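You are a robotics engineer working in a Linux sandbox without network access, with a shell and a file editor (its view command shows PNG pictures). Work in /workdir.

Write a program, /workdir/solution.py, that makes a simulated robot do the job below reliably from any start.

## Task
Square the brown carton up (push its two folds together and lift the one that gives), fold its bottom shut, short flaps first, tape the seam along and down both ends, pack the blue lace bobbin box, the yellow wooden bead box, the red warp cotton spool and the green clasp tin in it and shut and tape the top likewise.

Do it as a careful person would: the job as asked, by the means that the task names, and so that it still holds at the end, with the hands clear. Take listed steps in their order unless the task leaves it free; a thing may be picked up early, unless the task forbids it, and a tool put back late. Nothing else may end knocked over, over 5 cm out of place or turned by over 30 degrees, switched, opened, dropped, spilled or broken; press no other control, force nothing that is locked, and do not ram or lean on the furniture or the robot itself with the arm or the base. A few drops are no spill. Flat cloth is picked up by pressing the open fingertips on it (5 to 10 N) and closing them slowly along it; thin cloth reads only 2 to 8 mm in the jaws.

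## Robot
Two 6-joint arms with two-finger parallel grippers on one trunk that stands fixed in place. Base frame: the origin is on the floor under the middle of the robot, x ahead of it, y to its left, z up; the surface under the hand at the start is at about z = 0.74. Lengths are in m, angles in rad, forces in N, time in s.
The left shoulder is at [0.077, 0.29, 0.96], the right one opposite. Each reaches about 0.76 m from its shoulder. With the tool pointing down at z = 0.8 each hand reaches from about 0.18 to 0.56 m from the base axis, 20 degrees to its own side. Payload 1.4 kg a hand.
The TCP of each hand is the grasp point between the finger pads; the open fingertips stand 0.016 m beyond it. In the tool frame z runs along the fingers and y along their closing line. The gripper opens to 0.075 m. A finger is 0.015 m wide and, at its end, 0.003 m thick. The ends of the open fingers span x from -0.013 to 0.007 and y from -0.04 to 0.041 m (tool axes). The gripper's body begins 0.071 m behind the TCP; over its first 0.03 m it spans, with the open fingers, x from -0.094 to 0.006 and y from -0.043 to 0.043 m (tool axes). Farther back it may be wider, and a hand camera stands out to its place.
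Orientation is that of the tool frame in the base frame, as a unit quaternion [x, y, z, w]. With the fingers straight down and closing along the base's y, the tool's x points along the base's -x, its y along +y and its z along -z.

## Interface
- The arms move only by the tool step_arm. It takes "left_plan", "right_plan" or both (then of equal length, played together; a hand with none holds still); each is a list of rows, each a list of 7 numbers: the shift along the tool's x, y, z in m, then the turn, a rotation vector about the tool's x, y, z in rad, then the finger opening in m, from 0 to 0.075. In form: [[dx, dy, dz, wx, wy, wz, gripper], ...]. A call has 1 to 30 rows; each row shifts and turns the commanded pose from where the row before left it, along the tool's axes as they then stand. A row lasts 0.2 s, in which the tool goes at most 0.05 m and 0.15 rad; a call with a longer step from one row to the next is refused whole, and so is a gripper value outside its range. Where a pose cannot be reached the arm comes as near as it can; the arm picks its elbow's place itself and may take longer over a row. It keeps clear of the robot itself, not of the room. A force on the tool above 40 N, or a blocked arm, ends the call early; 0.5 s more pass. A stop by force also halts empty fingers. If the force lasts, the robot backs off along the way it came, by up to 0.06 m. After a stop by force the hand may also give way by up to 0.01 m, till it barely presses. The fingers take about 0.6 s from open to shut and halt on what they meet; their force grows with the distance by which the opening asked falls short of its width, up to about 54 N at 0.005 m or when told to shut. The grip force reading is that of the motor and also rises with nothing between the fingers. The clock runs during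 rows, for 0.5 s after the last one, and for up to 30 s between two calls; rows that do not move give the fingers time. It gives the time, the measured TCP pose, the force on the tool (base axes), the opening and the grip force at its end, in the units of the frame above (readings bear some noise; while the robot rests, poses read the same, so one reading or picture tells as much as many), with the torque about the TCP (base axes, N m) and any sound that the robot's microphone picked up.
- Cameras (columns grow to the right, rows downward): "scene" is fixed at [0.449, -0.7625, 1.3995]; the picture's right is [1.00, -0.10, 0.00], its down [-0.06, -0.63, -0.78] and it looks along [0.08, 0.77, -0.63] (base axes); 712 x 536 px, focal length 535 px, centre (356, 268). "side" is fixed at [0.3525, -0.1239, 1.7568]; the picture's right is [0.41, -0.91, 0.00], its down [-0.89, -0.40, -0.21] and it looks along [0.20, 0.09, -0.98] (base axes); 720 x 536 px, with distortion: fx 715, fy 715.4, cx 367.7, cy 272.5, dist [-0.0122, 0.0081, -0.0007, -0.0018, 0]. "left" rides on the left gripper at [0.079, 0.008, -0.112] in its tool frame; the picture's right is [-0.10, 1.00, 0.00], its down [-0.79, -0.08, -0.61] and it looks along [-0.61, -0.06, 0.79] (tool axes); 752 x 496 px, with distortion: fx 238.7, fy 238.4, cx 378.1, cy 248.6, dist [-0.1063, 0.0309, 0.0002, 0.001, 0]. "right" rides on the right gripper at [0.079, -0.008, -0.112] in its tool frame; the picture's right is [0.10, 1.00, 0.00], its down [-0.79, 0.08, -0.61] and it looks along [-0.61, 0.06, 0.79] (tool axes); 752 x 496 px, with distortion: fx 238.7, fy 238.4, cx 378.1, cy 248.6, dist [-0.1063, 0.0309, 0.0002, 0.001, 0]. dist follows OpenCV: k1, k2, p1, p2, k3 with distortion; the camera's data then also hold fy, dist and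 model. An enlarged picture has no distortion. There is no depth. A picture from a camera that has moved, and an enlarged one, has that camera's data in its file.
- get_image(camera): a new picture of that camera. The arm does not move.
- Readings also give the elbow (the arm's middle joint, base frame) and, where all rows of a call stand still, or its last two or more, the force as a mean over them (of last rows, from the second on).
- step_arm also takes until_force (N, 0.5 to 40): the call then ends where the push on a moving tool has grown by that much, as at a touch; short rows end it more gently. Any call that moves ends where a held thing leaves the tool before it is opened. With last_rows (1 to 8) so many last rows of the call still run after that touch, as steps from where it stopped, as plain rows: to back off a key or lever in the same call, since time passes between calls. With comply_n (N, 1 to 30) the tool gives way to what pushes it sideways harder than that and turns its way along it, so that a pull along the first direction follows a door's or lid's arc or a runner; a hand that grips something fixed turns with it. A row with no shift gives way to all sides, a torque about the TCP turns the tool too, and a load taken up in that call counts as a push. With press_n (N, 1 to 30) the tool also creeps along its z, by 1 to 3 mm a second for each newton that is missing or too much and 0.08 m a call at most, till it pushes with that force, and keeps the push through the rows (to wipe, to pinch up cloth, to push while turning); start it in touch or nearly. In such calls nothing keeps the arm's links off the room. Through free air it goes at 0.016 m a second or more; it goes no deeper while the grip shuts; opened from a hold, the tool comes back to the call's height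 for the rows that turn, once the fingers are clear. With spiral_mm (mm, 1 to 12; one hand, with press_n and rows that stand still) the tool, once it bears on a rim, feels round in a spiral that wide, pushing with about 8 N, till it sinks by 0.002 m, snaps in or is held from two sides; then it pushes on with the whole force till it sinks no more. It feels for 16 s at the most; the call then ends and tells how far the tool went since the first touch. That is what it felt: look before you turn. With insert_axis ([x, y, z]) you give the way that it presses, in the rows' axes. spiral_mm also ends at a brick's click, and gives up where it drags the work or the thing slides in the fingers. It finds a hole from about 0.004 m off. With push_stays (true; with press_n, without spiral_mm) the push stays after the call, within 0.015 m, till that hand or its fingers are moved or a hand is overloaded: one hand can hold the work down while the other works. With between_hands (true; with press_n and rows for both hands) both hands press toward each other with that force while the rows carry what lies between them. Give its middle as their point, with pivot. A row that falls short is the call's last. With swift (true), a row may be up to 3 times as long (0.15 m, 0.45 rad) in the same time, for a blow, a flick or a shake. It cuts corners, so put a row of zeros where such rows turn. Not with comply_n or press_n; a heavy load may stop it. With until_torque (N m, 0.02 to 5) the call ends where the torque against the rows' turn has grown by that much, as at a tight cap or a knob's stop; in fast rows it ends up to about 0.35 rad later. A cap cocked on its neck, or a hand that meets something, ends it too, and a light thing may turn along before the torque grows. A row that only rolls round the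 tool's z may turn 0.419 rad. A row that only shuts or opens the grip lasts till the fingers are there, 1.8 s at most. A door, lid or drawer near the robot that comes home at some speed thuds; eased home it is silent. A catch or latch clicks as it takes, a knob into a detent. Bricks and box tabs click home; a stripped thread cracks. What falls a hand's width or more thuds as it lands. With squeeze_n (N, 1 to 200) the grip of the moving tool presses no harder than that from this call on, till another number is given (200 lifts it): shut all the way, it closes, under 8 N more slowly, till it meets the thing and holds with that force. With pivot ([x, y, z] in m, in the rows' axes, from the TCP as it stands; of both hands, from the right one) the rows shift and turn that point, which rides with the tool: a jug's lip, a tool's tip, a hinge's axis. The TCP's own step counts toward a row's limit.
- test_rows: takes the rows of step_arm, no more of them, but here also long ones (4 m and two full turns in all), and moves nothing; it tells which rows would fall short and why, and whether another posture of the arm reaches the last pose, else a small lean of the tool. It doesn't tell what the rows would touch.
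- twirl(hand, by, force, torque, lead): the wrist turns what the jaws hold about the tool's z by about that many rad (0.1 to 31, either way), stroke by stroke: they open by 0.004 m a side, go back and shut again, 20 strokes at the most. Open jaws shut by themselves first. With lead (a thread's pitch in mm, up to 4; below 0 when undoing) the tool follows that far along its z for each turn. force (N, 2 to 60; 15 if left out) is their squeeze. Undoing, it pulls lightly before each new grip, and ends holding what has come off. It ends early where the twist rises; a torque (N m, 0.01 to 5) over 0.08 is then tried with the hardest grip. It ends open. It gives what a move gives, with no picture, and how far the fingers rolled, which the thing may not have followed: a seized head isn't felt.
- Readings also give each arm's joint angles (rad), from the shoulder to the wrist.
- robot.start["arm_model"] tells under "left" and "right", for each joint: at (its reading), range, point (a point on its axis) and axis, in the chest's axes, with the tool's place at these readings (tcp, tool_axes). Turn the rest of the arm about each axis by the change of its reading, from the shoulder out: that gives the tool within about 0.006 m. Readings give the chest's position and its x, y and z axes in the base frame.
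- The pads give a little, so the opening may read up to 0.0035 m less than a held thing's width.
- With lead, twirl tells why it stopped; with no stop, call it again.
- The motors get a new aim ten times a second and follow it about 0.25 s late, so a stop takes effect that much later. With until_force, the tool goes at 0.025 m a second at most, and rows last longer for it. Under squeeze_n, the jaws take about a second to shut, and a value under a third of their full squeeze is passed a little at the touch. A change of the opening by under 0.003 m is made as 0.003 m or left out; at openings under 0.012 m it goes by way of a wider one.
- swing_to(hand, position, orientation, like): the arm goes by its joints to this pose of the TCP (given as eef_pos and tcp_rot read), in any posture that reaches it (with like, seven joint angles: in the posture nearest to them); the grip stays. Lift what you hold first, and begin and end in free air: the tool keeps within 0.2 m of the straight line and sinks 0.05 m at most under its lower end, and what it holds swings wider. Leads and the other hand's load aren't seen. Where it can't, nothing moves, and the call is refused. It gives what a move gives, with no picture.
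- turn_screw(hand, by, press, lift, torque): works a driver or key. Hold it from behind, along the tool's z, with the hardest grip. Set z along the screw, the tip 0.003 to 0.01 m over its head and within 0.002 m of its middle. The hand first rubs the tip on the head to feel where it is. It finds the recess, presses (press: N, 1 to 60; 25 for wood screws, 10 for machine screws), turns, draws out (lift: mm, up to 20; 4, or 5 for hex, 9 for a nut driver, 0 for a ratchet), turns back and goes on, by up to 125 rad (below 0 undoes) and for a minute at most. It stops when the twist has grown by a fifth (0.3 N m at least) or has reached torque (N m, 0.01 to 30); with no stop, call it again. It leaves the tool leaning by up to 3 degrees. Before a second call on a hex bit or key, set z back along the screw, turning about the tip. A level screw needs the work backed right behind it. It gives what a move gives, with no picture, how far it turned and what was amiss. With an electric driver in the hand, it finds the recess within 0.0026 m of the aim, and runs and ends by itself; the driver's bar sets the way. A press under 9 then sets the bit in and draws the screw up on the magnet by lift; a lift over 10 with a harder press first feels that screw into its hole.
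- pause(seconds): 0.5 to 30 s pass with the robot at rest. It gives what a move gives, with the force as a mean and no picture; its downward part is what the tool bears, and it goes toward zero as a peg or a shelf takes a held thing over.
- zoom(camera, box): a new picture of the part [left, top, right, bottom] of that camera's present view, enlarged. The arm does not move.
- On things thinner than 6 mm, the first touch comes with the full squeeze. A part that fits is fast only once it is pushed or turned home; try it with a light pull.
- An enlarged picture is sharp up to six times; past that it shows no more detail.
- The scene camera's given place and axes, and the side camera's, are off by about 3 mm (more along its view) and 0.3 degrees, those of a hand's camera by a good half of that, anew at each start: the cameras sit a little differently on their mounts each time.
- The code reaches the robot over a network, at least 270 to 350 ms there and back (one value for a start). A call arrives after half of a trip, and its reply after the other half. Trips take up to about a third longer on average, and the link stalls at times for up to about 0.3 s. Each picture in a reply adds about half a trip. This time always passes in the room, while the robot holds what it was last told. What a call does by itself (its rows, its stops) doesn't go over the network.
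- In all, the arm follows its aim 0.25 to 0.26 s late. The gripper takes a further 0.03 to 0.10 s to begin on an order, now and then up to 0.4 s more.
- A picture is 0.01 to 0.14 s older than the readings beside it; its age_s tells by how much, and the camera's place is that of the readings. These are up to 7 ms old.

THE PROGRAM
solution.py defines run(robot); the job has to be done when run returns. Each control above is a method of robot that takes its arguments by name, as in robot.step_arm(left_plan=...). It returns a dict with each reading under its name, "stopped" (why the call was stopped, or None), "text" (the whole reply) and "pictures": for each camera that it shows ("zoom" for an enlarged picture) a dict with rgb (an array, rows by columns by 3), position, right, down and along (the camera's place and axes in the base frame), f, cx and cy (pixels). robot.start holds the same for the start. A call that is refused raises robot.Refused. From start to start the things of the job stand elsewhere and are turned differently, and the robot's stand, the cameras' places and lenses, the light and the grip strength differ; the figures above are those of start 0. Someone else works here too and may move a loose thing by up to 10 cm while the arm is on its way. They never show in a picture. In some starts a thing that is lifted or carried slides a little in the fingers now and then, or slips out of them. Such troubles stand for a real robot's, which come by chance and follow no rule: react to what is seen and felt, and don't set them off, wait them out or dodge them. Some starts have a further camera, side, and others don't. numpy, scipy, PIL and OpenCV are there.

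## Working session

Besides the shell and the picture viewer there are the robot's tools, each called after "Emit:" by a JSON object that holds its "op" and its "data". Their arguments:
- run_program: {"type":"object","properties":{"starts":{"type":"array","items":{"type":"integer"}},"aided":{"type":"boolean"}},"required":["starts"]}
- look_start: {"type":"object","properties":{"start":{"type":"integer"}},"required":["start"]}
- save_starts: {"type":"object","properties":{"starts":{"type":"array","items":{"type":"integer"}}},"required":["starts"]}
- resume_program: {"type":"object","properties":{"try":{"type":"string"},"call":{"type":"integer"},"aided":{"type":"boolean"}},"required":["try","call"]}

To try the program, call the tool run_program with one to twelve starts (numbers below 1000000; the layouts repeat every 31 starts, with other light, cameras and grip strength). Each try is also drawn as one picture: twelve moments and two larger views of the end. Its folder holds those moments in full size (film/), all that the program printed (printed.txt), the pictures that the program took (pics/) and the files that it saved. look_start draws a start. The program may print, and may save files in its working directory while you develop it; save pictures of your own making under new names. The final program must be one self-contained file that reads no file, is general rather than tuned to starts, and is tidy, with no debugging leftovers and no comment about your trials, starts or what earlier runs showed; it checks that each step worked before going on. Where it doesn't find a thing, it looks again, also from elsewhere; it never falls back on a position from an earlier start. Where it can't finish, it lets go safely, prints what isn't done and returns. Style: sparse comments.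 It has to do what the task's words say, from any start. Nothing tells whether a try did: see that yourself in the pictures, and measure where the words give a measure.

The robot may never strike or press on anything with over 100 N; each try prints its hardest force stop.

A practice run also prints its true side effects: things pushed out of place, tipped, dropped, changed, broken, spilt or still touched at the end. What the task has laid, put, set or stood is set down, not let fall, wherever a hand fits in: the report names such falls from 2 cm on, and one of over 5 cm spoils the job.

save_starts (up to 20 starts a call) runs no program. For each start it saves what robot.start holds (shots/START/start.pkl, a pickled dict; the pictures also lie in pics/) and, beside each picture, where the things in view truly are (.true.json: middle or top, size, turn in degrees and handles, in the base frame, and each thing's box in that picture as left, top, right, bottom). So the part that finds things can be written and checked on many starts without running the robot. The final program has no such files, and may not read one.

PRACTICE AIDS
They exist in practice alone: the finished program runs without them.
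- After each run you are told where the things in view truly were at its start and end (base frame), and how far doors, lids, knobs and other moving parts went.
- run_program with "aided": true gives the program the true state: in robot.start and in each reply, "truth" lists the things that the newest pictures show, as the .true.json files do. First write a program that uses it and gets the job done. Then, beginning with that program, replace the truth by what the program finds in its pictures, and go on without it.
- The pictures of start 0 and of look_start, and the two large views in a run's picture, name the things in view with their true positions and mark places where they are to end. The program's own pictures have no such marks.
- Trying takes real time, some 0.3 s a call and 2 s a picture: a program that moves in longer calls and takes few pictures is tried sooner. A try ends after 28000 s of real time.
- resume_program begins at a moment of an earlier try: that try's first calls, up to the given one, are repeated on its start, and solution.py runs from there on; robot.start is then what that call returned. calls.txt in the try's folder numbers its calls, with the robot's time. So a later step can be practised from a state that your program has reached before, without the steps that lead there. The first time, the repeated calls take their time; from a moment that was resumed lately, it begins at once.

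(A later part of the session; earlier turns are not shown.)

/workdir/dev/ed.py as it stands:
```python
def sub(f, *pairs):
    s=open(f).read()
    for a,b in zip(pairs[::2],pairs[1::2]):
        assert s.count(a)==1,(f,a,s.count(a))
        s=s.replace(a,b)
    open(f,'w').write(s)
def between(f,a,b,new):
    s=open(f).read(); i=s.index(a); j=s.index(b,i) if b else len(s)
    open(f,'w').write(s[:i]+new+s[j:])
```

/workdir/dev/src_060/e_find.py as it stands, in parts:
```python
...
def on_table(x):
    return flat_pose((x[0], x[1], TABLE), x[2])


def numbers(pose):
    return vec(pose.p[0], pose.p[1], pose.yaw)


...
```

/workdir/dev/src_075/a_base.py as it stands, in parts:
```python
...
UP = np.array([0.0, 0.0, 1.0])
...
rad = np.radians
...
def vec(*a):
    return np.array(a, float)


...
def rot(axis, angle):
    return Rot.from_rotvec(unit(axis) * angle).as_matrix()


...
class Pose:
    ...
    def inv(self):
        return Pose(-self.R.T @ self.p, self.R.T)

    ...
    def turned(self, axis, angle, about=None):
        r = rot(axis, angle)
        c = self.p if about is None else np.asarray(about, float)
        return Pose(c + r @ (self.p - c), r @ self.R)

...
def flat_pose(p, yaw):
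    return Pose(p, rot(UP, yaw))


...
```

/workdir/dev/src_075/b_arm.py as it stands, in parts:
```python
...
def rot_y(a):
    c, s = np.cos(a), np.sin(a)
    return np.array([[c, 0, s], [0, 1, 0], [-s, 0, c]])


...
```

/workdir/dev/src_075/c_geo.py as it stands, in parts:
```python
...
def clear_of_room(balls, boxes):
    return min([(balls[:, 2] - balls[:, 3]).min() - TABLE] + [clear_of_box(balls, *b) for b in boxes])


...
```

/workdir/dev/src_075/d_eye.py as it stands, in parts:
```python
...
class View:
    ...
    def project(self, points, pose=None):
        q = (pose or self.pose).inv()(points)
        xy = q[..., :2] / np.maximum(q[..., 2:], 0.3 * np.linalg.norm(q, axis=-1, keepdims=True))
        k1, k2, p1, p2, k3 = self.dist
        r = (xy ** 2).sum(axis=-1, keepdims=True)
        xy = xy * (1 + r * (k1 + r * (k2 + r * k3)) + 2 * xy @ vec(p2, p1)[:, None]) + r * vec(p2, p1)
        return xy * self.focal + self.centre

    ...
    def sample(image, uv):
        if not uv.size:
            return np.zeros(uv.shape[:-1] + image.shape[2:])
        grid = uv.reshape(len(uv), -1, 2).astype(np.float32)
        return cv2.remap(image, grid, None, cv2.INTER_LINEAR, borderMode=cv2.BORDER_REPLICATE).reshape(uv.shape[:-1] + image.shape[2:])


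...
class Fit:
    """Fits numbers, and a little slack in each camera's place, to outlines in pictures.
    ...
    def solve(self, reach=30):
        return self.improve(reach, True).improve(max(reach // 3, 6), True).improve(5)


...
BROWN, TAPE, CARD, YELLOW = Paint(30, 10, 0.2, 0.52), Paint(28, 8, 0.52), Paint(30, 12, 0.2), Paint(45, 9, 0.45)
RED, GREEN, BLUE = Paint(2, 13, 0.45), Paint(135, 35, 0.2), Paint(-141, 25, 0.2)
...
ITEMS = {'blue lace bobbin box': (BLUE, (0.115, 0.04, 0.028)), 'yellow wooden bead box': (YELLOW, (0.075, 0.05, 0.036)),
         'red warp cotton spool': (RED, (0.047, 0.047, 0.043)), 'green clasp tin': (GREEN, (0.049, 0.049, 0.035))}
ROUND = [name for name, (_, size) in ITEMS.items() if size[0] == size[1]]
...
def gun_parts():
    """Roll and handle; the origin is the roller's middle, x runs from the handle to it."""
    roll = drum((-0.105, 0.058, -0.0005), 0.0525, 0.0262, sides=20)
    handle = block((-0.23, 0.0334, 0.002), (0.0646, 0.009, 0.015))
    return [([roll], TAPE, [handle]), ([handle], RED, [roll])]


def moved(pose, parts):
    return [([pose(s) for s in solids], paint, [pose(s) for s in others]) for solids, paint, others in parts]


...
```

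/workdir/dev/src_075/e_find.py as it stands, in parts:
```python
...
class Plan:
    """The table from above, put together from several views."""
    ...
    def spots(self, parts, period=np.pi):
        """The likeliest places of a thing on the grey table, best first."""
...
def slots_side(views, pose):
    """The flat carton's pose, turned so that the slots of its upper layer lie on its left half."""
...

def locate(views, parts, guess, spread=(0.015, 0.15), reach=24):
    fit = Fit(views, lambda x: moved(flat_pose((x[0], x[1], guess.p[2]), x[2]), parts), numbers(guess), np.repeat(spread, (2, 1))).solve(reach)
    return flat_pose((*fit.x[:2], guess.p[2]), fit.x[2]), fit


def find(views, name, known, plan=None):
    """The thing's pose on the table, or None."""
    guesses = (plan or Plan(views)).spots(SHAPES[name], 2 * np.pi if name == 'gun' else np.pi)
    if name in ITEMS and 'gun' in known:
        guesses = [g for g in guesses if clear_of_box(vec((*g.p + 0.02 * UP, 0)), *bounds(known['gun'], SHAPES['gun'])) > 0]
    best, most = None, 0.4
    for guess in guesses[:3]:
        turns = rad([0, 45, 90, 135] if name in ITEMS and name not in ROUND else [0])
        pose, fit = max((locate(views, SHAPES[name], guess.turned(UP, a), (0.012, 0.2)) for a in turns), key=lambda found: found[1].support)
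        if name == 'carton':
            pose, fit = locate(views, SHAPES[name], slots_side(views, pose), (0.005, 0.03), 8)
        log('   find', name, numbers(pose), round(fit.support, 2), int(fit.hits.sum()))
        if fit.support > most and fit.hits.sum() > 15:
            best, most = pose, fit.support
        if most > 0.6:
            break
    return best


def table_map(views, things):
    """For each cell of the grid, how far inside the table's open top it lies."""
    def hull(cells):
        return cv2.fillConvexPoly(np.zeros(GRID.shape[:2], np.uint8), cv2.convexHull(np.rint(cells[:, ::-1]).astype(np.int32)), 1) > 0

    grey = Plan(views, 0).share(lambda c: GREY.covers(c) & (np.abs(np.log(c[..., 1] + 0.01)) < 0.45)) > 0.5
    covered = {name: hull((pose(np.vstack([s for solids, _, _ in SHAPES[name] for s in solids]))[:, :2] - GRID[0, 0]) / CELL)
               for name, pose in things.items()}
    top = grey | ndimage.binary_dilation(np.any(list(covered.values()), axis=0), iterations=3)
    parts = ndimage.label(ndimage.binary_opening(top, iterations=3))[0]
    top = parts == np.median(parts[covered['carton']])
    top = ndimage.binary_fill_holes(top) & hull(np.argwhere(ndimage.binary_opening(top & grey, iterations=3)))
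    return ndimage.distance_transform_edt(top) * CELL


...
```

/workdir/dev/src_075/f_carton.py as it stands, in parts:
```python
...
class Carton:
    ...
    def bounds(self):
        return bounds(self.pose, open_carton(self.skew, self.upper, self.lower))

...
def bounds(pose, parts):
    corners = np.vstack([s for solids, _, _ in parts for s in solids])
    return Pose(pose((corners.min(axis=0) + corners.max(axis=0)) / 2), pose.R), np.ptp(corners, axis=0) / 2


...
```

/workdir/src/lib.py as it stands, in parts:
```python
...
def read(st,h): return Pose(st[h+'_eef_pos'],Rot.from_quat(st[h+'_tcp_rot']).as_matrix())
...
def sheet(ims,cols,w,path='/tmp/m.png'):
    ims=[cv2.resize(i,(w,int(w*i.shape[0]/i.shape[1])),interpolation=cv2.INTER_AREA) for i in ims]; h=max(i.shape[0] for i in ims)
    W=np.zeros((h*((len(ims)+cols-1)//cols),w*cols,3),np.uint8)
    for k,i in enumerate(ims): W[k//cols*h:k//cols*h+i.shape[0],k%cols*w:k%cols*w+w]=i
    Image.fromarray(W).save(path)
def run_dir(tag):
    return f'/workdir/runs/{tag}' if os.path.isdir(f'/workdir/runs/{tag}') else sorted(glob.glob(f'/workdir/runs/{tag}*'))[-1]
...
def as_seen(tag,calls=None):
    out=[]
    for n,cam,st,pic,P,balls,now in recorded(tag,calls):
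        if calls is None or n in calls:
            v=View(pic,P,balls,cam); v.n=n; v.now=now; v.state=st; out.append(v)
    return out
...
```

View /tmp/m.png

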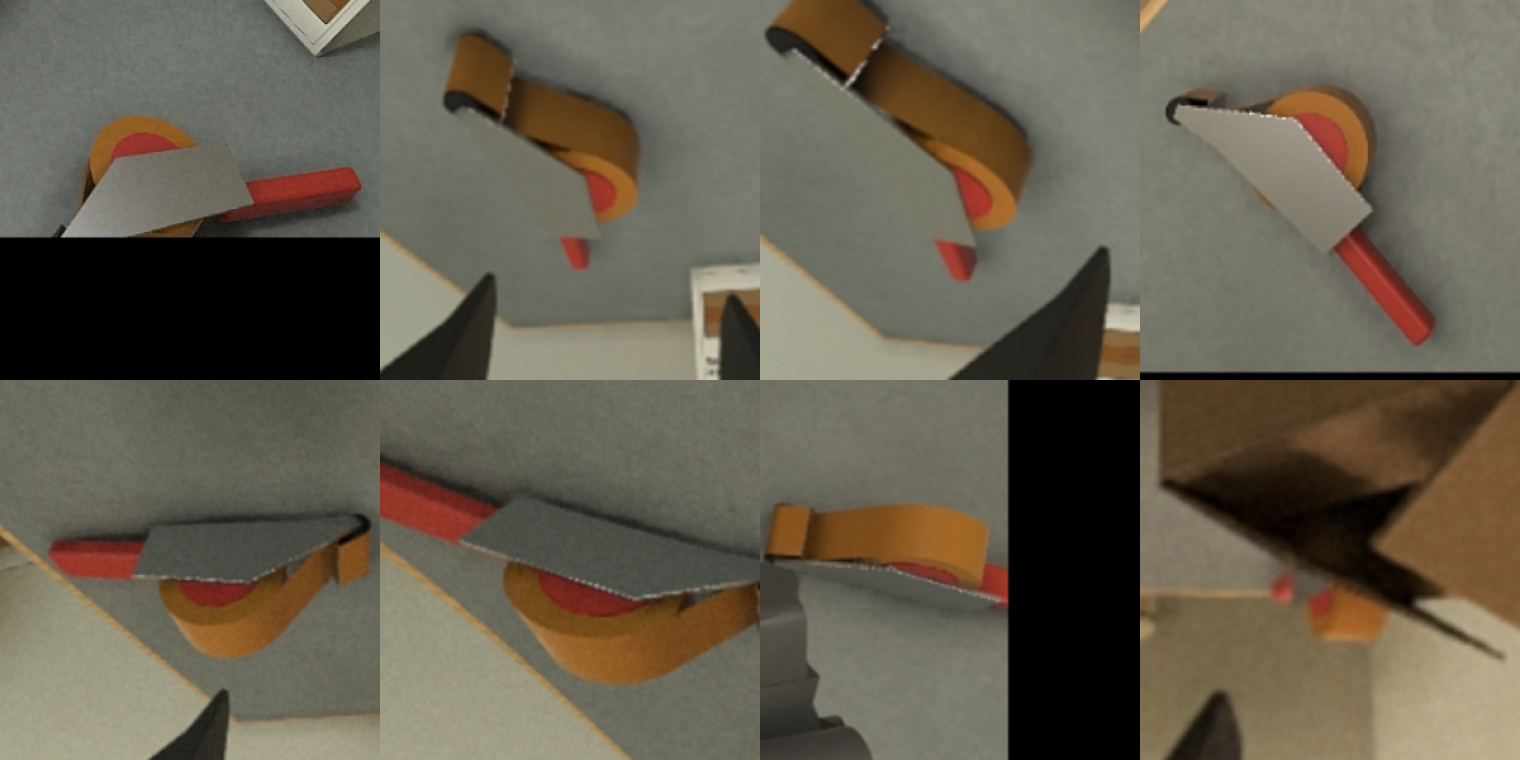

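```bash
cd /workdir; cat > /tmp/g.py <<'E'
exec(open('/workdir/src/lib.py').read())
V=as_seen('075_start38',range(286,330)); v=[v for v in V if v.n==290][0]; w=[v for v in V if v.n==289][0]
G=flat_pose((0.556,-0.516,0.767),rad(169))*Pose((0,0,0),rot_y(rad(-2.7))@rot((1,0,0),np.pi))*flat_pose((0.1415,-0.0505,0),0)
ims=[]
for u in v,w:
    pts=np.stack(np.meshgrid(np.arange(-0.32,0.03,0.0005),np.arange(-0.03,0.13,0.0005)),axis=-1)
    im=u.sample(u.rgb,u.project(G(np.dstack([pts,np.full(pts.shape[:2],-0.028)])))).astype(np.uint8)
    for x in np.arange(-0.3,0.01,0.05): cv2.line(im,(int((x+0.32)/0.0005),0),(int((x+0.32)/0.0005),320),(0,255,0),1)
    for y in (0,0.05,0.1): cv2.line(im,(0,int((y+0.03)/0.0005)),(700,int((y+0.03)/0.0005)),(0,255,0),1)
    ims.append(im)
sheet(ims,2,700)
E
python3 /tmp/g.py
```

```text
(no output)
```

View /tmp/m.png

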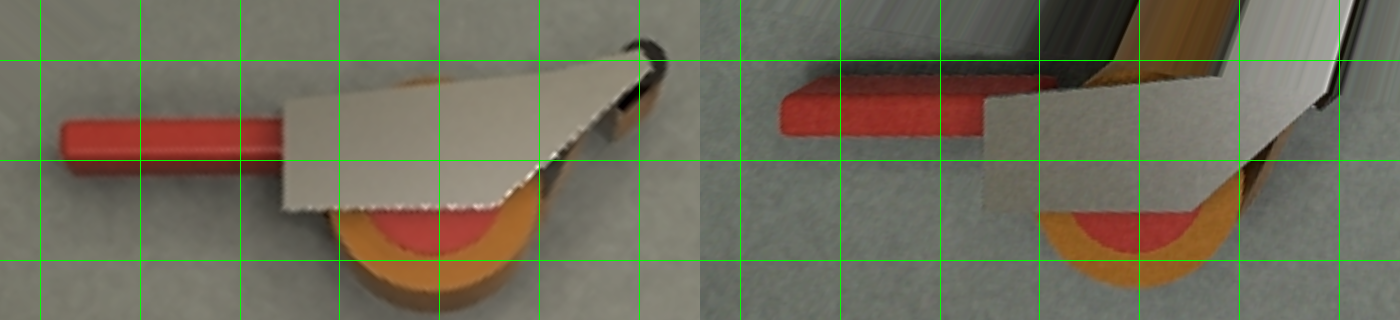

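```bash
cd /workdir/src; cat /workdir/dev/ed.py; python3 - <<'E'
exec(open('/workdir/dev/ed.py').read())
sub('d_eye.py', '''    return [([roll], TAPE, [handle]), ([handle], RED, [roll])]
''', '''    plate = np.array([(*xy, z) for xy in ((-0.179, 0.02), (-0.179, 0.075), (-0.071, 0.075), (0.004, 0)) for z in (-0.029, -0.027)])
    return [([roll], TAPE, [handle, plate]), ([handle], RED, [roll, plate])]


def lying(roll, pitch, height):
    return Pose(height * UP, rot_y(rad(pitch)) @ rot((1, 0, 0), rad(roll))) * flat_pose(-0.029 * UP, 0)
''', '''SHAPES = {'carton\'''', '''ON_PLATE, ON_HUB, ON_EDGE = lying(0, 0, 0.029), lying(180, -2.7, 0.027), lying(90, -6.4, 0.046)
SHAPES = {'carton\'''')
between('e_find.py', 'def locate(', 'def table_map(', '''def locate(views, parts, guess, spread=(0.015, 0.15), reach=24):
    place = lambda x: on_table(x) * on_table(numbers(guess)).inv() * guess
    fit = Fit(views, lambda x: moved(place(x), parts), numbers(guess), np.repeat(spread, (2, 1))).solve(reach)
    return place(fit.x), fit


def find(views, name, known, plan=None):
    """The thing's pose on the table, or None."""
    plan = plan or Plan(views)
    if name == 'gun':
        guesses = [g * lie for lie in (ON_PLATE, ON_HUB, ON_EDGE) for g in plan.spots(moved(lie, SHAPES[name]), 2 * np.pi)[:3]]
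    else:
        gun = [bounds(known['gun'], SHAPES['gun'])] if name in ITEMS and 'gun' in known else []
        guesses = [g for g in plan.spots(SHAPES[name]) if clear_of_room(vec((*g.p + 0.02 * UP, 0)), gun) > 0][:3]
    best, most = None, 0.4
    for guess in guesses:
        turns = rad([0, 45, 90, 135] if name in ITEMS and name not in ROUND else [0])
        pose, fit = max((locate(views, SHAPES[name], guess.turned(UP, a), (0.012, 0.2)) for a in turns), key=lambda found: found[1].support)
        if name == 'carton':
            pose, fit = locate(views, SHAPES[name], slots_side(views, pose), (0.005, 0.03), 8)
        log('   find', name, numbers(pose), round(pose.R[2, 2]), round(fit.support, 2), int(fit.hits.sum()))
        if fit.support > most and fit.hits.sum() > 15:
            best, most = pose, fit.support
        if most > 0.6:
            break
    return best


''')
E
cat > /tmp/g.py <<'E'
exec(open('/workdir/src/lib.py').read())
def log(*a):
    if 'find' in a[0]: print(*a)
for tag,a in ('075_start38',286),('075_start42',349),('075_start44',366),('075_start55',262),('073_start41',150):
    L=open(run_dir(tag)+'/log.txt').read().split('\n')
    i=[i for i,l in enumerate(L) if 'gun slipped' in l][-1]
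    n0=int([l for l in L[:i] if l.startswith('#')][-1].split()[0][1:])
    V=as_seen(tag,range(n0,n0+26)); groups=[]
    for v in V:
        if v.name=='left': groups.append([])
        if groups: groups[-1].append(v)
    T=[v.now['red tape gun'] for v in V if 'red tape gun' in v.now]
    print(tag,T[0]['centre'],rad(T[0]['yaw']),T[0]['tilt'])
    for g in groups[:3]:
        print(' views',[v.n for v in g]); p=find(g,'gun',{}); print('  ->',p and (p((0,0,0.029)),p.yaw,p.R[2,2]))
E
python3 /tmp/g.py
```

```text
def sub(f, *pairs):
    s=open(f).read()
    for a,b in zip(pairs[::2],pairs[1::2]):
        assert s.count(a)==1,(f,a,s.count(a))
        s=s.replace(a,b)
    open(f,'w').write(s)
def between(f,a,b,new):
    s=open(f).read(); i=s.index(a); j=s.index(b,i) if b else len(s)
    open(f,'w').write(s[:i]+new+s[j:])
075_start38 [0.556, -0.516, 0.767] 2.949606435870417 176
 views [287, 288, 289, 290]
   find gun [ 0.7218 -0.5436 -0.1954] 1 0.33 79
   find gun [ 0.544  -0.5493  2.9431] 1 0.34 77
   find gun [ 0.547   0.1217 -1.531 ] 1 0.17 36
   find gun [ 0.5572 -0.511   2.9396] -1 0.58 140
   find gun [ 0.7176 -0.5789 -0.2103] -1 0.38 72
   find gun [ 0.501   0.1836 -1.9298] -1 0.12 18
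   find gun [ 0.7295 -0.5351 -0.2492] 0 0.21 45
   find gun [ 0.5471 -0.5665  2.9806] 0 0.21 47
   find gun [ 0.5497 -0.5197  2.6482] 0 0.18 45
  -> (array([ 0.5559, -0.5107,  0.767 ]), np.float64(2.9396041692620902), np.float64(-0.9988898749619702))
 views [293, 294, 295, 296]
   find gun [ 0.7228 -0.5444 -0.1983] 1 0.34 80
   find gun [ 0.5397 -0.5428  2.9389] 1 0.31 88
   find gun [ 0.5542 -0.508   2.6237] 1 0.32 95
   find gun [ 0.5552 -0.5119  2.9389] -1 0.58 155
   find gun [ 0.7175 -0.5799 -0.2142] -1 0.35 74
   find gun [ 0.908  -0.5359  1.865 ] -1 0.08 4
   find gun [ 0.7298 -0.5363 -0.2505] 0 0.24 53
   find gun [ 0.5479 -0.5446  2.8087] 0 0.21 59
   find gun [ 0.9028 -0.5412  2.1952] 0 0.09 2
  -> (array([ 0.5538, -0.5116,  0.767 ]), np.float64(2.9388986322934314), np.float64(-0.9988898749619705))
 views [299, 300, 301, 302]
   find gun [ 0.7211 -0.5446 -0.1994] 1 0.33 83
   find gun [ 0.5388 -0.5427  2.9407] 1 0.33 86
   find gun [ 0.5552 -0.5077  2.6221] 1 0.36 102
   find gun [ 0.5564 -0.5111  2.9394] -1 0.62 157
  -> (array([ 0.555 , -0.5108,  0.767 ]), np.float64(2.9394403419149526), np.float64(-0.99888987496197))
075_start42 [0.449, -0.574, 0.786] 1.3788101090755203 90
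 views [350, 351, 352, 353]
   find gun [ 0.4896 -0.6401  1.272 ] 1 0.23 17
   find gun [ 0.4907 -0.7158 -1.3793] 1 0.3 17
   find gun [ 0.453  -0.4978  1.4037] 1 0.2 28
   find gun [ 0.4864 -0.6543  1.5605] -1 0.26 16
   find gun [ 0.4639 -0.5888  1.41  ] -1 0.25 24
   find gun [ 0.4815 -0.5123  1.4119] -1 0.23 31
   find gun [ 0.4423 -0.642   1.545 ] 0 0.37 21
   find gun [ 0.4286 -0.5793  1.3697] 0 0.42 37
   find gun [ 0.5031 -0.7322 -0.6041] 0 0.14 7
  -> (array([ 0.457 , -0.5851,  0.786 ]), np.float64(1.3696851574848872), np.float64(2.2066080499718507e-16))
 views [356, 357, 358, 359]
   find gun [ 0.4711 -0.5812  0.8834] 1 0.17 27
   find gun [ 0.5123 -0.6569  0.1478] 1 0.16 21
   find gun [ 0.4217 -0.7634 -1.8217] 1 0.29 20
   find gun [ 0.4806 -0.5644  1.3049] -1 0.22 35
   find gun [ 0.5098 -0.6584  0.5961] -1 0.15 19
   find gun [ 0.3948 -0.7445 -1.8657] -1 0.34 23
   find gun [ 0.4313 -0.5706  1.3382] 0 0.51 76
   find gun [ 0.5206 -0.6341  0.2067] 0 0.06 7
   find gun [ 0.4758 -0.5128  1.495 ] 0 0.24 41
  -> (array([ 0.4595, -0.5773,  0.786 ]), np.float64(1.3382195754778201), np.float64(2.2066080499718507e-16))
 views [362, 363, 364, 365]
   find gun [ 0.4976 -0.514   1.3726] 1 0.26 41
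   find gun [ 0.4485 -0.7646 -1.4983] 1 0.16 12
   find gun [ 0.4439 -0.7396 -1.5796] 1 0.14 11
   find gun [ 0.5206 -0.483   1.5561] -1 0.2 35
   find gun [ 0.5182 -0.6417  0.699 ] -1 0.18 17
   find gun [ 0.4018 -0.74   -1.8452] -1 0.23 19
   find gun [ 0.4746 -0.505   1.5944] 0 0.25 37
   find gun [ 0.4867 -0.613   0.7328] 0 0.2 18
   find gun [ 0.4446 -0.7479 -1.9474] 0 0.26 25
  -> None
075_start44 [0.659, -0.458, 0.767] 2.9845130209103035 176
 views [366, 367, 368, 369]
   find gun [ 0.6621 -0.449   2.6729] 1 0.38 80
   find gun [ 0.8685 -0.4884 -0.1863] 1 0.21 28
   find gun [ 0.6935 -0.4958  3.0226] 1 0.18 32
   find gun [ 0.662  -0.4533  2.9567] -1 0.52 98
   find gun [ 0.8635 -0.5248 -0.163 ] -1 0.25 29
   find gun [0.3944 0.2813 1.0301] -1 0.09 13
   find gun [ 0.6641 -0.4711  2.7236] 0 0.25 46
   find gun [ 0.5911 -0.4933 -2.9094] 0 0.12 23
   find gun [ 0.8712 -0.4694 -0.0928] 0 0.23 27
  -> (array([ 0.6607, -0.453 ,  0.767 ]), np.float64(2.9567006299481497), np.float64(-0.99888987496197))
 views [372, 373, 374, 375]
   find gun [ 0.6607 -0.45    2.6576] 1 0.35 63
   find gun [ 0.8686 -0.4893 -0.1521] 1 0.25 20
   find gun [ 0.6966 -0.5089  3.019 ] 1 0.16 23
   find gun [ 0.661  -0.4521  2.9544] -1 0.46 76
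   find gun [ 0.8618 -0.528  -0.1393] -1 0.29 21
   find gun [ 0.5395 -0.4802  0.3215] -1 0.13 25
   find gun [ 0.6597 -0.4747  2.7403] 0 0.19 30
   find gun [ 0.598  -0.4796 -2.63  ] 0 0.11 23
   find gun [ 0.8654 -0.4678 -0.0639] 0 0.3 21
  -> (array([ 0.6597, -0.4518,  0.767 ]), np.float64(2.954405833980911), np.float64(-0.99888987496197))
 views [378, 379, 380, 381]
   find gun [ 0.6614 -0.4511  2.6702] 1 0.37 77
   find gun [ 0.8685 -0.4901 -0.1632] 1 0.2 27
   find gun [ 0.6921 -0.5009  3.0124] 1 0.18 30
   find gun [ 0.6614 -0.4548  2.9583] -1 0.54 101
   find gun [ 0.8616 -0.5238 -0.1349] -1 0.26 30
   find gun [ 0.5864 -0.4468 -2.7473] -1 0.12 27
   find gun [ 0.5881 -0.4736 -2.9125] 0 0.15 33
   find gun [ 0.6576 -0.4734  2.7505] 0 0.26 49
   find gun [ 0.5334 -0.4517  0.8259] 0 0.17 35
  -> (array([ 0.6601, -0.4546,  0.767 ]), np.float64(2.9582850389608666), np.float64(-0.9988898749619702))
075_start55 [0.433, -0.564, 0.769] 1.0297442586766545 0
 views [288, 289, 290, 291]
   find gun [ 0.4262 -0.5767  1.04  ] 1 0.52 72
   find gun [ 0.3745 -0.7407 -2.1026] 1 0.36 39
   find gun [ 0.4973 -0.4471  0.4588] 1 0.12 30
   find gun [ 0.4184 -0.5821  1.4047] -1 0.36 45
   find gun [ 0.3451 -0.7217 -2.142 ] -1 0.34 36
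   find gun [ 0.5211 -0.4551  0.6792] -1 0.11 28
   find gun [ 0.3799 -0.5769  1.3789] 0 0.29 33
   find gun [ 0.3828 -0.7483 -2.1606] 0 0.31 33
   find gun [ 0.493  -0.4382  0.42  ] 0 0.1 24
  -> (array([ 0.4262, -0.5767,  0.769 ]), np.float64(1.0399883655833264), np.float64(0.9999999999999998))
 views [294, 295, 296, 297, 299]
   find gun [ 0.4339 -0.5606  1.0341] 1 0.63 195
  -> (array([ 0.4339, -0.5606,  0.769 ]), np.float64(1.0340870901644568), np.float64(0.9999999999999998))
073_start41 [0.44, -0.599, 0.769] 1.1868238913561442 0
 views [190, 191, 192, 193]
   find gun [ 0.4333 -0.6057  1.2005] 1 0.74 107
  -> (array([ 0.4333, -0.6057,  0.769 ]), np.float64(1.2005437812715216), np.float64(1.0))
 views [196, 197, 198, 199, 201, 205, 207]
   find gun [ 0.4324 -0.6042  1.2085] 1 0.68 311
  -> (array([ 0.4324, -0.6042,  0.769 ]), np.float64(1.208481568444792), np.float64(0.9999999999999999))
```

```bash
cd /workdir/src; ls -la; wc -l [a-x]_*.py; cat build.sh; cat cfg.py
```

```text
total 172
drwxr-xr-x 3 agent agent  4096 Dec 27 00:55 .
drwxr-xr-x 9 agent agent  4096 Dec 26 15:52 ..
-rw-r--r-- 1 agent agent  2868 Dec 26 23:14 a_base.py
-rw-r--r-- 1 agent agent 10096 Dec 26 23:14 b_arm.py
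-rwxr-xr-x 1 agent agent   362 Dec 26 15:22 build.sh
-rw-r--r-- 1 agent agent  5095 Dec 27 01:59 c_geo.py
-rw-r--r-- 1 agent agent    20 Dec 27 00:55 cfg.py
-rw-r--r-- 1 agent agent 14923 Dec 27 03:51 d_eye.py
-rw-r--r-- 1 agent agent  7258 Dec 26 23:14 dev.py
-rw-r--r-- 1 agent agent 12464 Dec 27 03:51 e_find.py
-rw-r--r-- 1 agent agent  7677 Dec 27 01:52 f_carton.py
-rw-r--r-- 1 agent agent  7551 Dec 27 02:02 f_things.py
-rw-r--r-- 1 agent agent  3780 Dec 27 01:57 fake.py
-rw-r--r-- 1 agent agent  4743 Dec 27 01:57 g_square.py
-rw-r--r-- 1 agent agent  5747 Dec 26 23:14 h_fold.py
-rw-r--r-- 1 agent agent  6332 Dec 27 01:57 i_tape.py
-rw-r--r-- 1 agent agent  5908 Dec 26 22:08 j_turn.py
-rw-r--r-- 1 agent agent  6451 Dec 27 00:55 k_pack.py
-rw-r--r-- 1 agent agent  5164 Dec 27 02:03 l_job.py
-rw-r--r-- 1 agent agent  4176 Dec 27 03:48 lib.py
drwxr-xr-x 2 agent agent  4096 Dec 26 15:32 old
-rw-r--r-- 1 agent agent   552 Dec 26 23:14 x_job.py
-rw-r--r-- 1 agent agent   495 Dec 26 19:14 x_t.py
-rw-r--r-- 1 agent agent  2290 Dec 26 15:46 x_t2.py
  127 a_base.py
  223 b_arm.py
  109 c_geo.py
  299 d_eye.py
  216 e_find.py
  146 f_carton.py
  164 f_things.py
   98 g_square.py
   90 h_fold.py
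  137 i_tape.py
  125 j_turn.py
  126 k_pack.py
  143 l_job.py
   18 x_job.py
   12 x_t.py
   38 x_t2.py
 2071 total
#!/bin/bash
# build.sh [-r RUN NAME] files...
cd /workdir/src
CK="CK = None"
if [ "$1" = "-r" ]; then d=$(ls -d /workdir/runs/$2* | head -1); CK="CK = '$(cat $d/ck_$3.txt)'"; echo $(basename $d) $(grep "MARK $3 " $d/log.txt); shift 3; fi
{ cat [a-w]_*.py; for f in "$@"; do cat $f; done; echo; echo "$CK"; } > ../solution.py
python3 -m py_compile ../solution.py
FIRST, LAST = 0, 99
```

```bash
cd /workdir/src; cat i_tape.py; cat l_job.py
```

```text
# ---------------------------------------------------------------- taping

def gun_grip(back, tilt, side):
    return Pose((-back, 0.033, -0.007), frame((np.sin(tilt), 0, -np.cos(tilt)), (side, 0, 0)))


WORK_GRIP = gun_grip(0.19, rad(25), 1)
HANDLE = 0.024
GUN_READY = on_table((0.43, -0.53, rad(58)))
GUN_BALLS = np.array([(-0.105, 0.058, 0, 0.059), (0, 0, 0, 0.03), (-0.04, 0.02, 0, 0.035), (-0.27, 0.033, 0, 0.022)])


def shift_gun(A, goal):
    ends = [(p * GUN_MIDDLE).shifted(up * UP) for p in (whereabouts(A, 'gun'), goal) for up in (0, 0.03)]
    grips = [gun_grip(0.22, rad(tilt), -1) for tilt in range(0, 50, 5)]
    grip = max(grips, key=lambda g: min(margin('right', [p * g for p in ends]), rad(8)))
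    pose = take(A, 'right', 'gun', HANDLE, ends[0] * grip, 0.05)
    start = A.things['gun']
    A.home = A.home or start
    way = [start.toward(goal, k / 4) * start.inv() * pose for k in range(5)]
    A.move(right=[p.shifted(0.028 * UP) for p in way], step=0.02)
    set_down(A, 'right', way[-1])
    A.things['gun'] = goal
    spot(A, 'gun', 'right')


def hub_in_view(A):
    """The outline of the held gun's red hub in the hand camera's picture."""
    view, = A.look('right')
    red = Paint(2, 13, 0.33).covers(cv2.blur(view.rgb, (5, 5)) / view.grey).astype(np.uint8)
    inside = view.project((A.read('right') * WORK_GRIP.inv())([(-0.118, 0.058, 0.026)]))[0]
    blobs = [cv2.convexHull(c) for c in cv2.findContours(red, cv2.RETR_EXTERNAL, cv2.CHAIN_APPROX_SIMPLE)[0]]
    if not blobs:
        raise Trouble('the tape gun is not seen in the hand')
    return max(blobs, key=lambda blob: cv2.pointPolygonTest(blob, tuple(inside), True)).astype(np.float32)


def check_seat(A, seat):
    hub = hub_in_view(A)
    shared = cv2.intersectConvexConvex(hub, seat)[0] / max(cv2.contourArea(hub), cv2.contourArea(seat), 1)
    log('   seat', round(shared, 3), cv2.contourArea(hub))
    if shared < 0.93:
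        raise Trouble('the tape gun has slid in the fingers')


def ready_gun(A, taken=()):
    """Moves the gun if it lies in the way, or so that the hand cannot take it for taping."""
    grip = whereabouts(A, 'gun') * GUN_MIDDLE * WORK_GRIP
    points = outline_points('gun', A.things['gun'])
    if margin('right', [grip, grip.back(0.075)]) < rad(12) or any(clear_of_box(points, *box) < 0.01 for box in taken):
        shift_gun(A, free_place(A, 'gun', GUN_READY, 0.02, taken))


def take_gun(A):
    ready_gun(A)
    pose = take(A, 'right', 'gun', HANDLE, A.things['gun'] * GUN_MIDDLE * WORK_GRIP, 0.05)
    A.home = A.home or A.things['gun']
    seat = hub_in_view(A)
    A.load['right'] = placed(WORK_GRIP.inv(), GUN_BALLS)
    A.move(right=pose.shifted(0.15 * UP))
    check_seat(A, seat)
    return seat


def lay_gun(A):
    pose = A.held['right'][2]
    go(A, room(A, 'gun'), right=pose.shifted(0.12 * UP))
    A.move(right=pose.shifted(0.04 * UP))
    set_down(A, 'right', pose)


def gun_pose(roller, along, lean):
    """The gun upright over its roller, its handle leaning back from the way it goes."""
    down, side = -mix(UP, along, rad(lean)), np.cross(UP, along)
    return Pose(roller, np.column_stack([down, np.cross(side, down), side]))


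def taper(box, y, z, lean, force=(0, 0), x=0.0):
    roller = box((x, y, z))
    gun = gun_pose(roller, box.R[:, 1], lean)
    return leaning('right', leaning('right', gun * WORK_GRIP, 5.3 * UP, gun((-0.11, 0.05, 0))), box.R @ (0, *force), roller)


def hold_pose(box, z, y=0.075, force=0.0, against=0.0):
    return leaning('left', box * tip_pose((0, y, z), (0, -np.tan(rad(42)), -1), (0, 1, 0)), -force * UP - against * box.R[:, 1])


def keep_pose(box, z, force=0.0, y=0.04):
    return leaning('left', box * tip_pose((0.05, y, z), (-1, -0.9, -1), (0, 1, 0)), -force * UP)


def tape(A):
    """The left hand holds the flaps down; the gun goes up one end, along the seam and down the other end."""
    def felt(axis, expected):
        """The gun's track, shifted by how far from the expected place its roller bears."""
        roller = track.inv()((A.read('right') * WORK_GRIP.inv()).p)
        log('   felt', axis, round(roller[axis] - expected, 4))
        return track.shifted(np.clip(roller[axis] - expected, -0.008, 0.008) * track.R[:, axis])

    box = track = A.carton.pose
    at = lambda *a, **k: taper(track, *a, **k)
    hold = lambda against: hold_pose(box, 0.006, force=16, against=against)
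    seat = take_gun(A)
    approach(A, {'left': 0.06}, left=hold_pose(box, 0.08))
    A.move(left=hold_pose(box, 0.045), step=0.012)
    A.move(left=[hold_pose(box, z, force=f) for z, f in ((0.035, 3), (0.02, 7), (0.006, 14))], step=0.008)
    A.carton.upper[:2] = np.pi / 2
    go(A, room(A, 'gun'), right=at(-0.17, -0.04, 0, x=-0.03))
    check_seat(A, seat)
    A.move([hold(0), hold(0), hold(5)], [at(-0.135, -0.062, 0), at(-0.115, -0.062, 0), at(-0.115, -0.062, 0, (7, 0))], step=0.008, rest=4)
    where(A)
    track = felt(1, -0.11)
    A.move(right=[at(-0.115, z, 0, (7, 1)) for z in (-0.055, -0.02)], step=0.004)
    A.move([hold(5), hold(4), hold(3), hold(1), hold(0)], [at(-0.115, -0.01, 0, (7, 1))]
           + [at(-0.103 - 0.012 * np.cos(a), 0.003 + 0.011 * np.sin(a), 5, (6 - 5 * np.sin(a), -9 * np.sin(a))) for a in rad([0, 30, 60, 90])]
           + [at(-0.075, 0.013, 7, (0.5, -10))], step=0.008)
    track = felt(2, 0.016)
    A.move(right=at(-0.02, 0.013, 10, (0.5, -10)), step=0.008)
    where(A)
    A.move(left=[hold_pose(box, 0.006, force=3), hold_pose(box, 0.03, 0.08)], step=0.012)
    A.move(left=keep_pose(box, 0.03), grip={'left': 0})
    A.move(left=[keep_pose(box, 0.005), keep_pose(box, 0.003, 12)], step=0.008)
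    A.move(right=[at(0.04, 0.013, 15, (0.5, -9.5)), at(0.09, 0.013, 20, (0.5, -8)), at(0.108, 0.013, 25, (0, -2)), at(0.13, 0.008, 35),
                  at(0.13, -0.015, 58)], step=0.009)
    A.move(right=[at(0.113, -0.015, 58), at(0.113, -0.015, 58, (-4, 0)), at(0.113, -0.06, 58, (-4, -0.5))], step=0.008)
    where(A)
    A.heard = ''
    for lean in 42, 36, 31, 26:
        A.move(right=at(0.113, -0.06, lean, (-3, 0)), step=0.008)
        if 'snap' in A.heard:
            break
    A.move([keep_pose(box, 0.003, 6), keep_pose(box, 0.005), keep_pose(box, 0.05).back(0.05)],
           [at(0.14, -0.055, 40), at(0.15, 0, 30), at(0.13, 0.06, 20)], step=0.015)
    rest(A, 'left')
    lay_gun(A)


# ---------------------------------------------------------------- the job

WORKPLACE = [(on_table((0.44, -0.2, 0)), (0.18, 0.185, 0.1)), (on_table((0.42, 0, 0)), (0.16, 0.03, 0.1)),
             (on_table((0.395, 0, 0)), (0.135, 0.085, 0.1))]


def get_ready(A):
    A.calibrate(A.survey())
    A.squaring, A.taping = squaring_place(A), taping_place(A)
    log('   places', numbers(A.squaring), numbers(A.taping))
    for name in SHAPES:
        whereabouts(A, name)


def clear_table(A):
    """Takes the tape gun and the items out of the carton's way."""
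    def put_aside(A, name):
        points = outline_points(name, whereabouts(A, name))
        if any(clear_of_box(points, *box) < gap for boxes, gap in ((WORKPLACE, 0), (sweep, 0.012)) for box in boxes):
            wishes = {'left': on_table((0.47, 0.25, 0)), 'right': on_table((0.47, 0.1, 0))}
            shift_item(A, name, {h: free_place(A, name, wish, 0.033, sweep + WORKPLACE) for h, wish in wishes.items()})

    flat = whereabouts(A, 'carton')
    sweep = [bounds(flat.toward(A.squaring, t), SHAPES['carton']) for t in np.linspace(0.2, 1, 5)]
    insist(A, ready_gun, sweep)
    for name in sorted(ITEMS, key=lambda n: whereabouts(A, n).p[0] > 0.6):
        insist(A, put_aside, name)


def open_up(A):
    for _ in range(8):
        see_flat(A)
        start = A.things['carton']
        if start.near(A.squaring, 0.022, 7):
            return square(A)
        drag(A, on_table((*A.squaring.p[:2], start.yaw + np.clip(wrap(A.squaring.yaw - start.yaw), -0.6, 0.6))))
    raise Trouble('the flat carton does not come to its place')


def shut(A, most):
    inspect(A)
    if A.carton.upper[:2].max() < rad(25):
        if not A.carton.place.near(A.taping, 0.11, 52):
            bring(A, A.taping)
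        before = A.carton.upper.copy()
        fold_short(A, most)
        views = inspect(A)
        if not A.carton.short_flaps_down(views[0]):
            A.carton.upper = np.minimum(before, 0)
            raise Trouble('a short flap stays up')
    if not A.carton.place.near(A.taping, 0.03, 9):
        bring(A, A.taping, 0.03, 9)
    fold_long(A)
    inspect(A, 0.12)
    if A.carton.upper[:2].min() < rad(32):
        raise Trouble('a long flap stays up')


def seal(A):
    bring(A, A.taping, 0.025, 6.5)
    tape(A)
    views = inspect(A)
    near_end = watching('right', A.carton.pose((0, -0.1, -0.03)), 0.18, rad(54), rad(75))
    go(A, room(A), right=eased('right', near_end * flat_pose((0, 0, 0), rad(22))))
    depth = A.carton.taped(views + A.look('right'), 10)
    log('   taped', depth)
    if not (depth > 0.075).all():
        raise Trouble('the tape does not cover the seam and both ends')


def open_top(A):
    bring(A, PACKING, 0.018, 6)
    spread(A)
    A.doubts = A.carton.variants([2, 3], rad(-5))
    inspect(A, 0.15)
    if A.carton.upper[2:].max() > rad(-16):
        raise Trouble('a short flap stands in the way')


def put_back(A):
    shift_gun(A, A.home)
    if not A.things['gun'].near(A.home, 0.03, 15):
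        raise Trouble('the tape gun is not back in its place')
    rest(A, 'right')


def withdraw(A, hand):
    if hand in A.held:
        name, _, pose, _ = A.held[hand]
        rest(A, other(hand))
        A.move(**{hand: eased(hand, A.read(hand).back(0.03).shifted(0.06 * UP))})
        go(A, room(A, name), **{hand: eased(hand, pose.shifted(0.08 * UP))})
        set_down(A, hand, pose)
    A.load[hand] = NOTHING
    A.move(**{hand: A.read(hand)}, grip={hand: min(OPEN, A.opening(hand) + 0.008)}, squeeze_n=200)
    if A.read(hand).p[2] < TABLE + 0.3:
        A.move(**{hand: eased(hand, A.read(hand).back(0.06).shifted(0.02 * UP))}, step=0.02)
    A.reset(hand)


def let_go(A):
    """Draws both hands back and sets down what is held; an arm that finds no way is first swung to its side."""
    for h in sorted(HANDS, key=lambda h: h in A.held):
        for again in False, True:
            try:
                if again:
                    A.reset(h, tool(h, rad([-10, 5, 85, 65, 90, 0])))
                withdraw(A, h)
                break
            except (Trouble, A.robot.Refused) as trouble:
                print(f'While letting go: {trouble}')
                log('!!LETGO', trouble)


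def insist(A, step, *arguments):
    for _ in range(8):
        try:
            if A.held:
                raise Trouble('a hand cannot set its load down')
            return step(A, *arguments)
        except (Trouble, A.robot.Refused) as trouble:
            print(f'Setback: {trouble}')
            log('!!SETBACK', step.__name__, trouble)
            reason = trouble
            let_go(A)
    raise Stuck(reason)


JOB = [('find the things', get_ready),
       ('make room', clear_table),
       ('square the carton up', open_up),
       ('stand it bottom up', upend),
       ('fold the bottom shut', shut, 157),
       ('tape the bottom', seal),
       ('change ends', change_ends),
       ('turn the carton over', turn_over),
       ('open the top', open_top),
       *[(f'pack the {name}', pack, name) for name in ITEMS],
       ('fold the top shut', shut, 150),
       ('tape the top', seal),
       ('put the tape gun back', put_back)]
```

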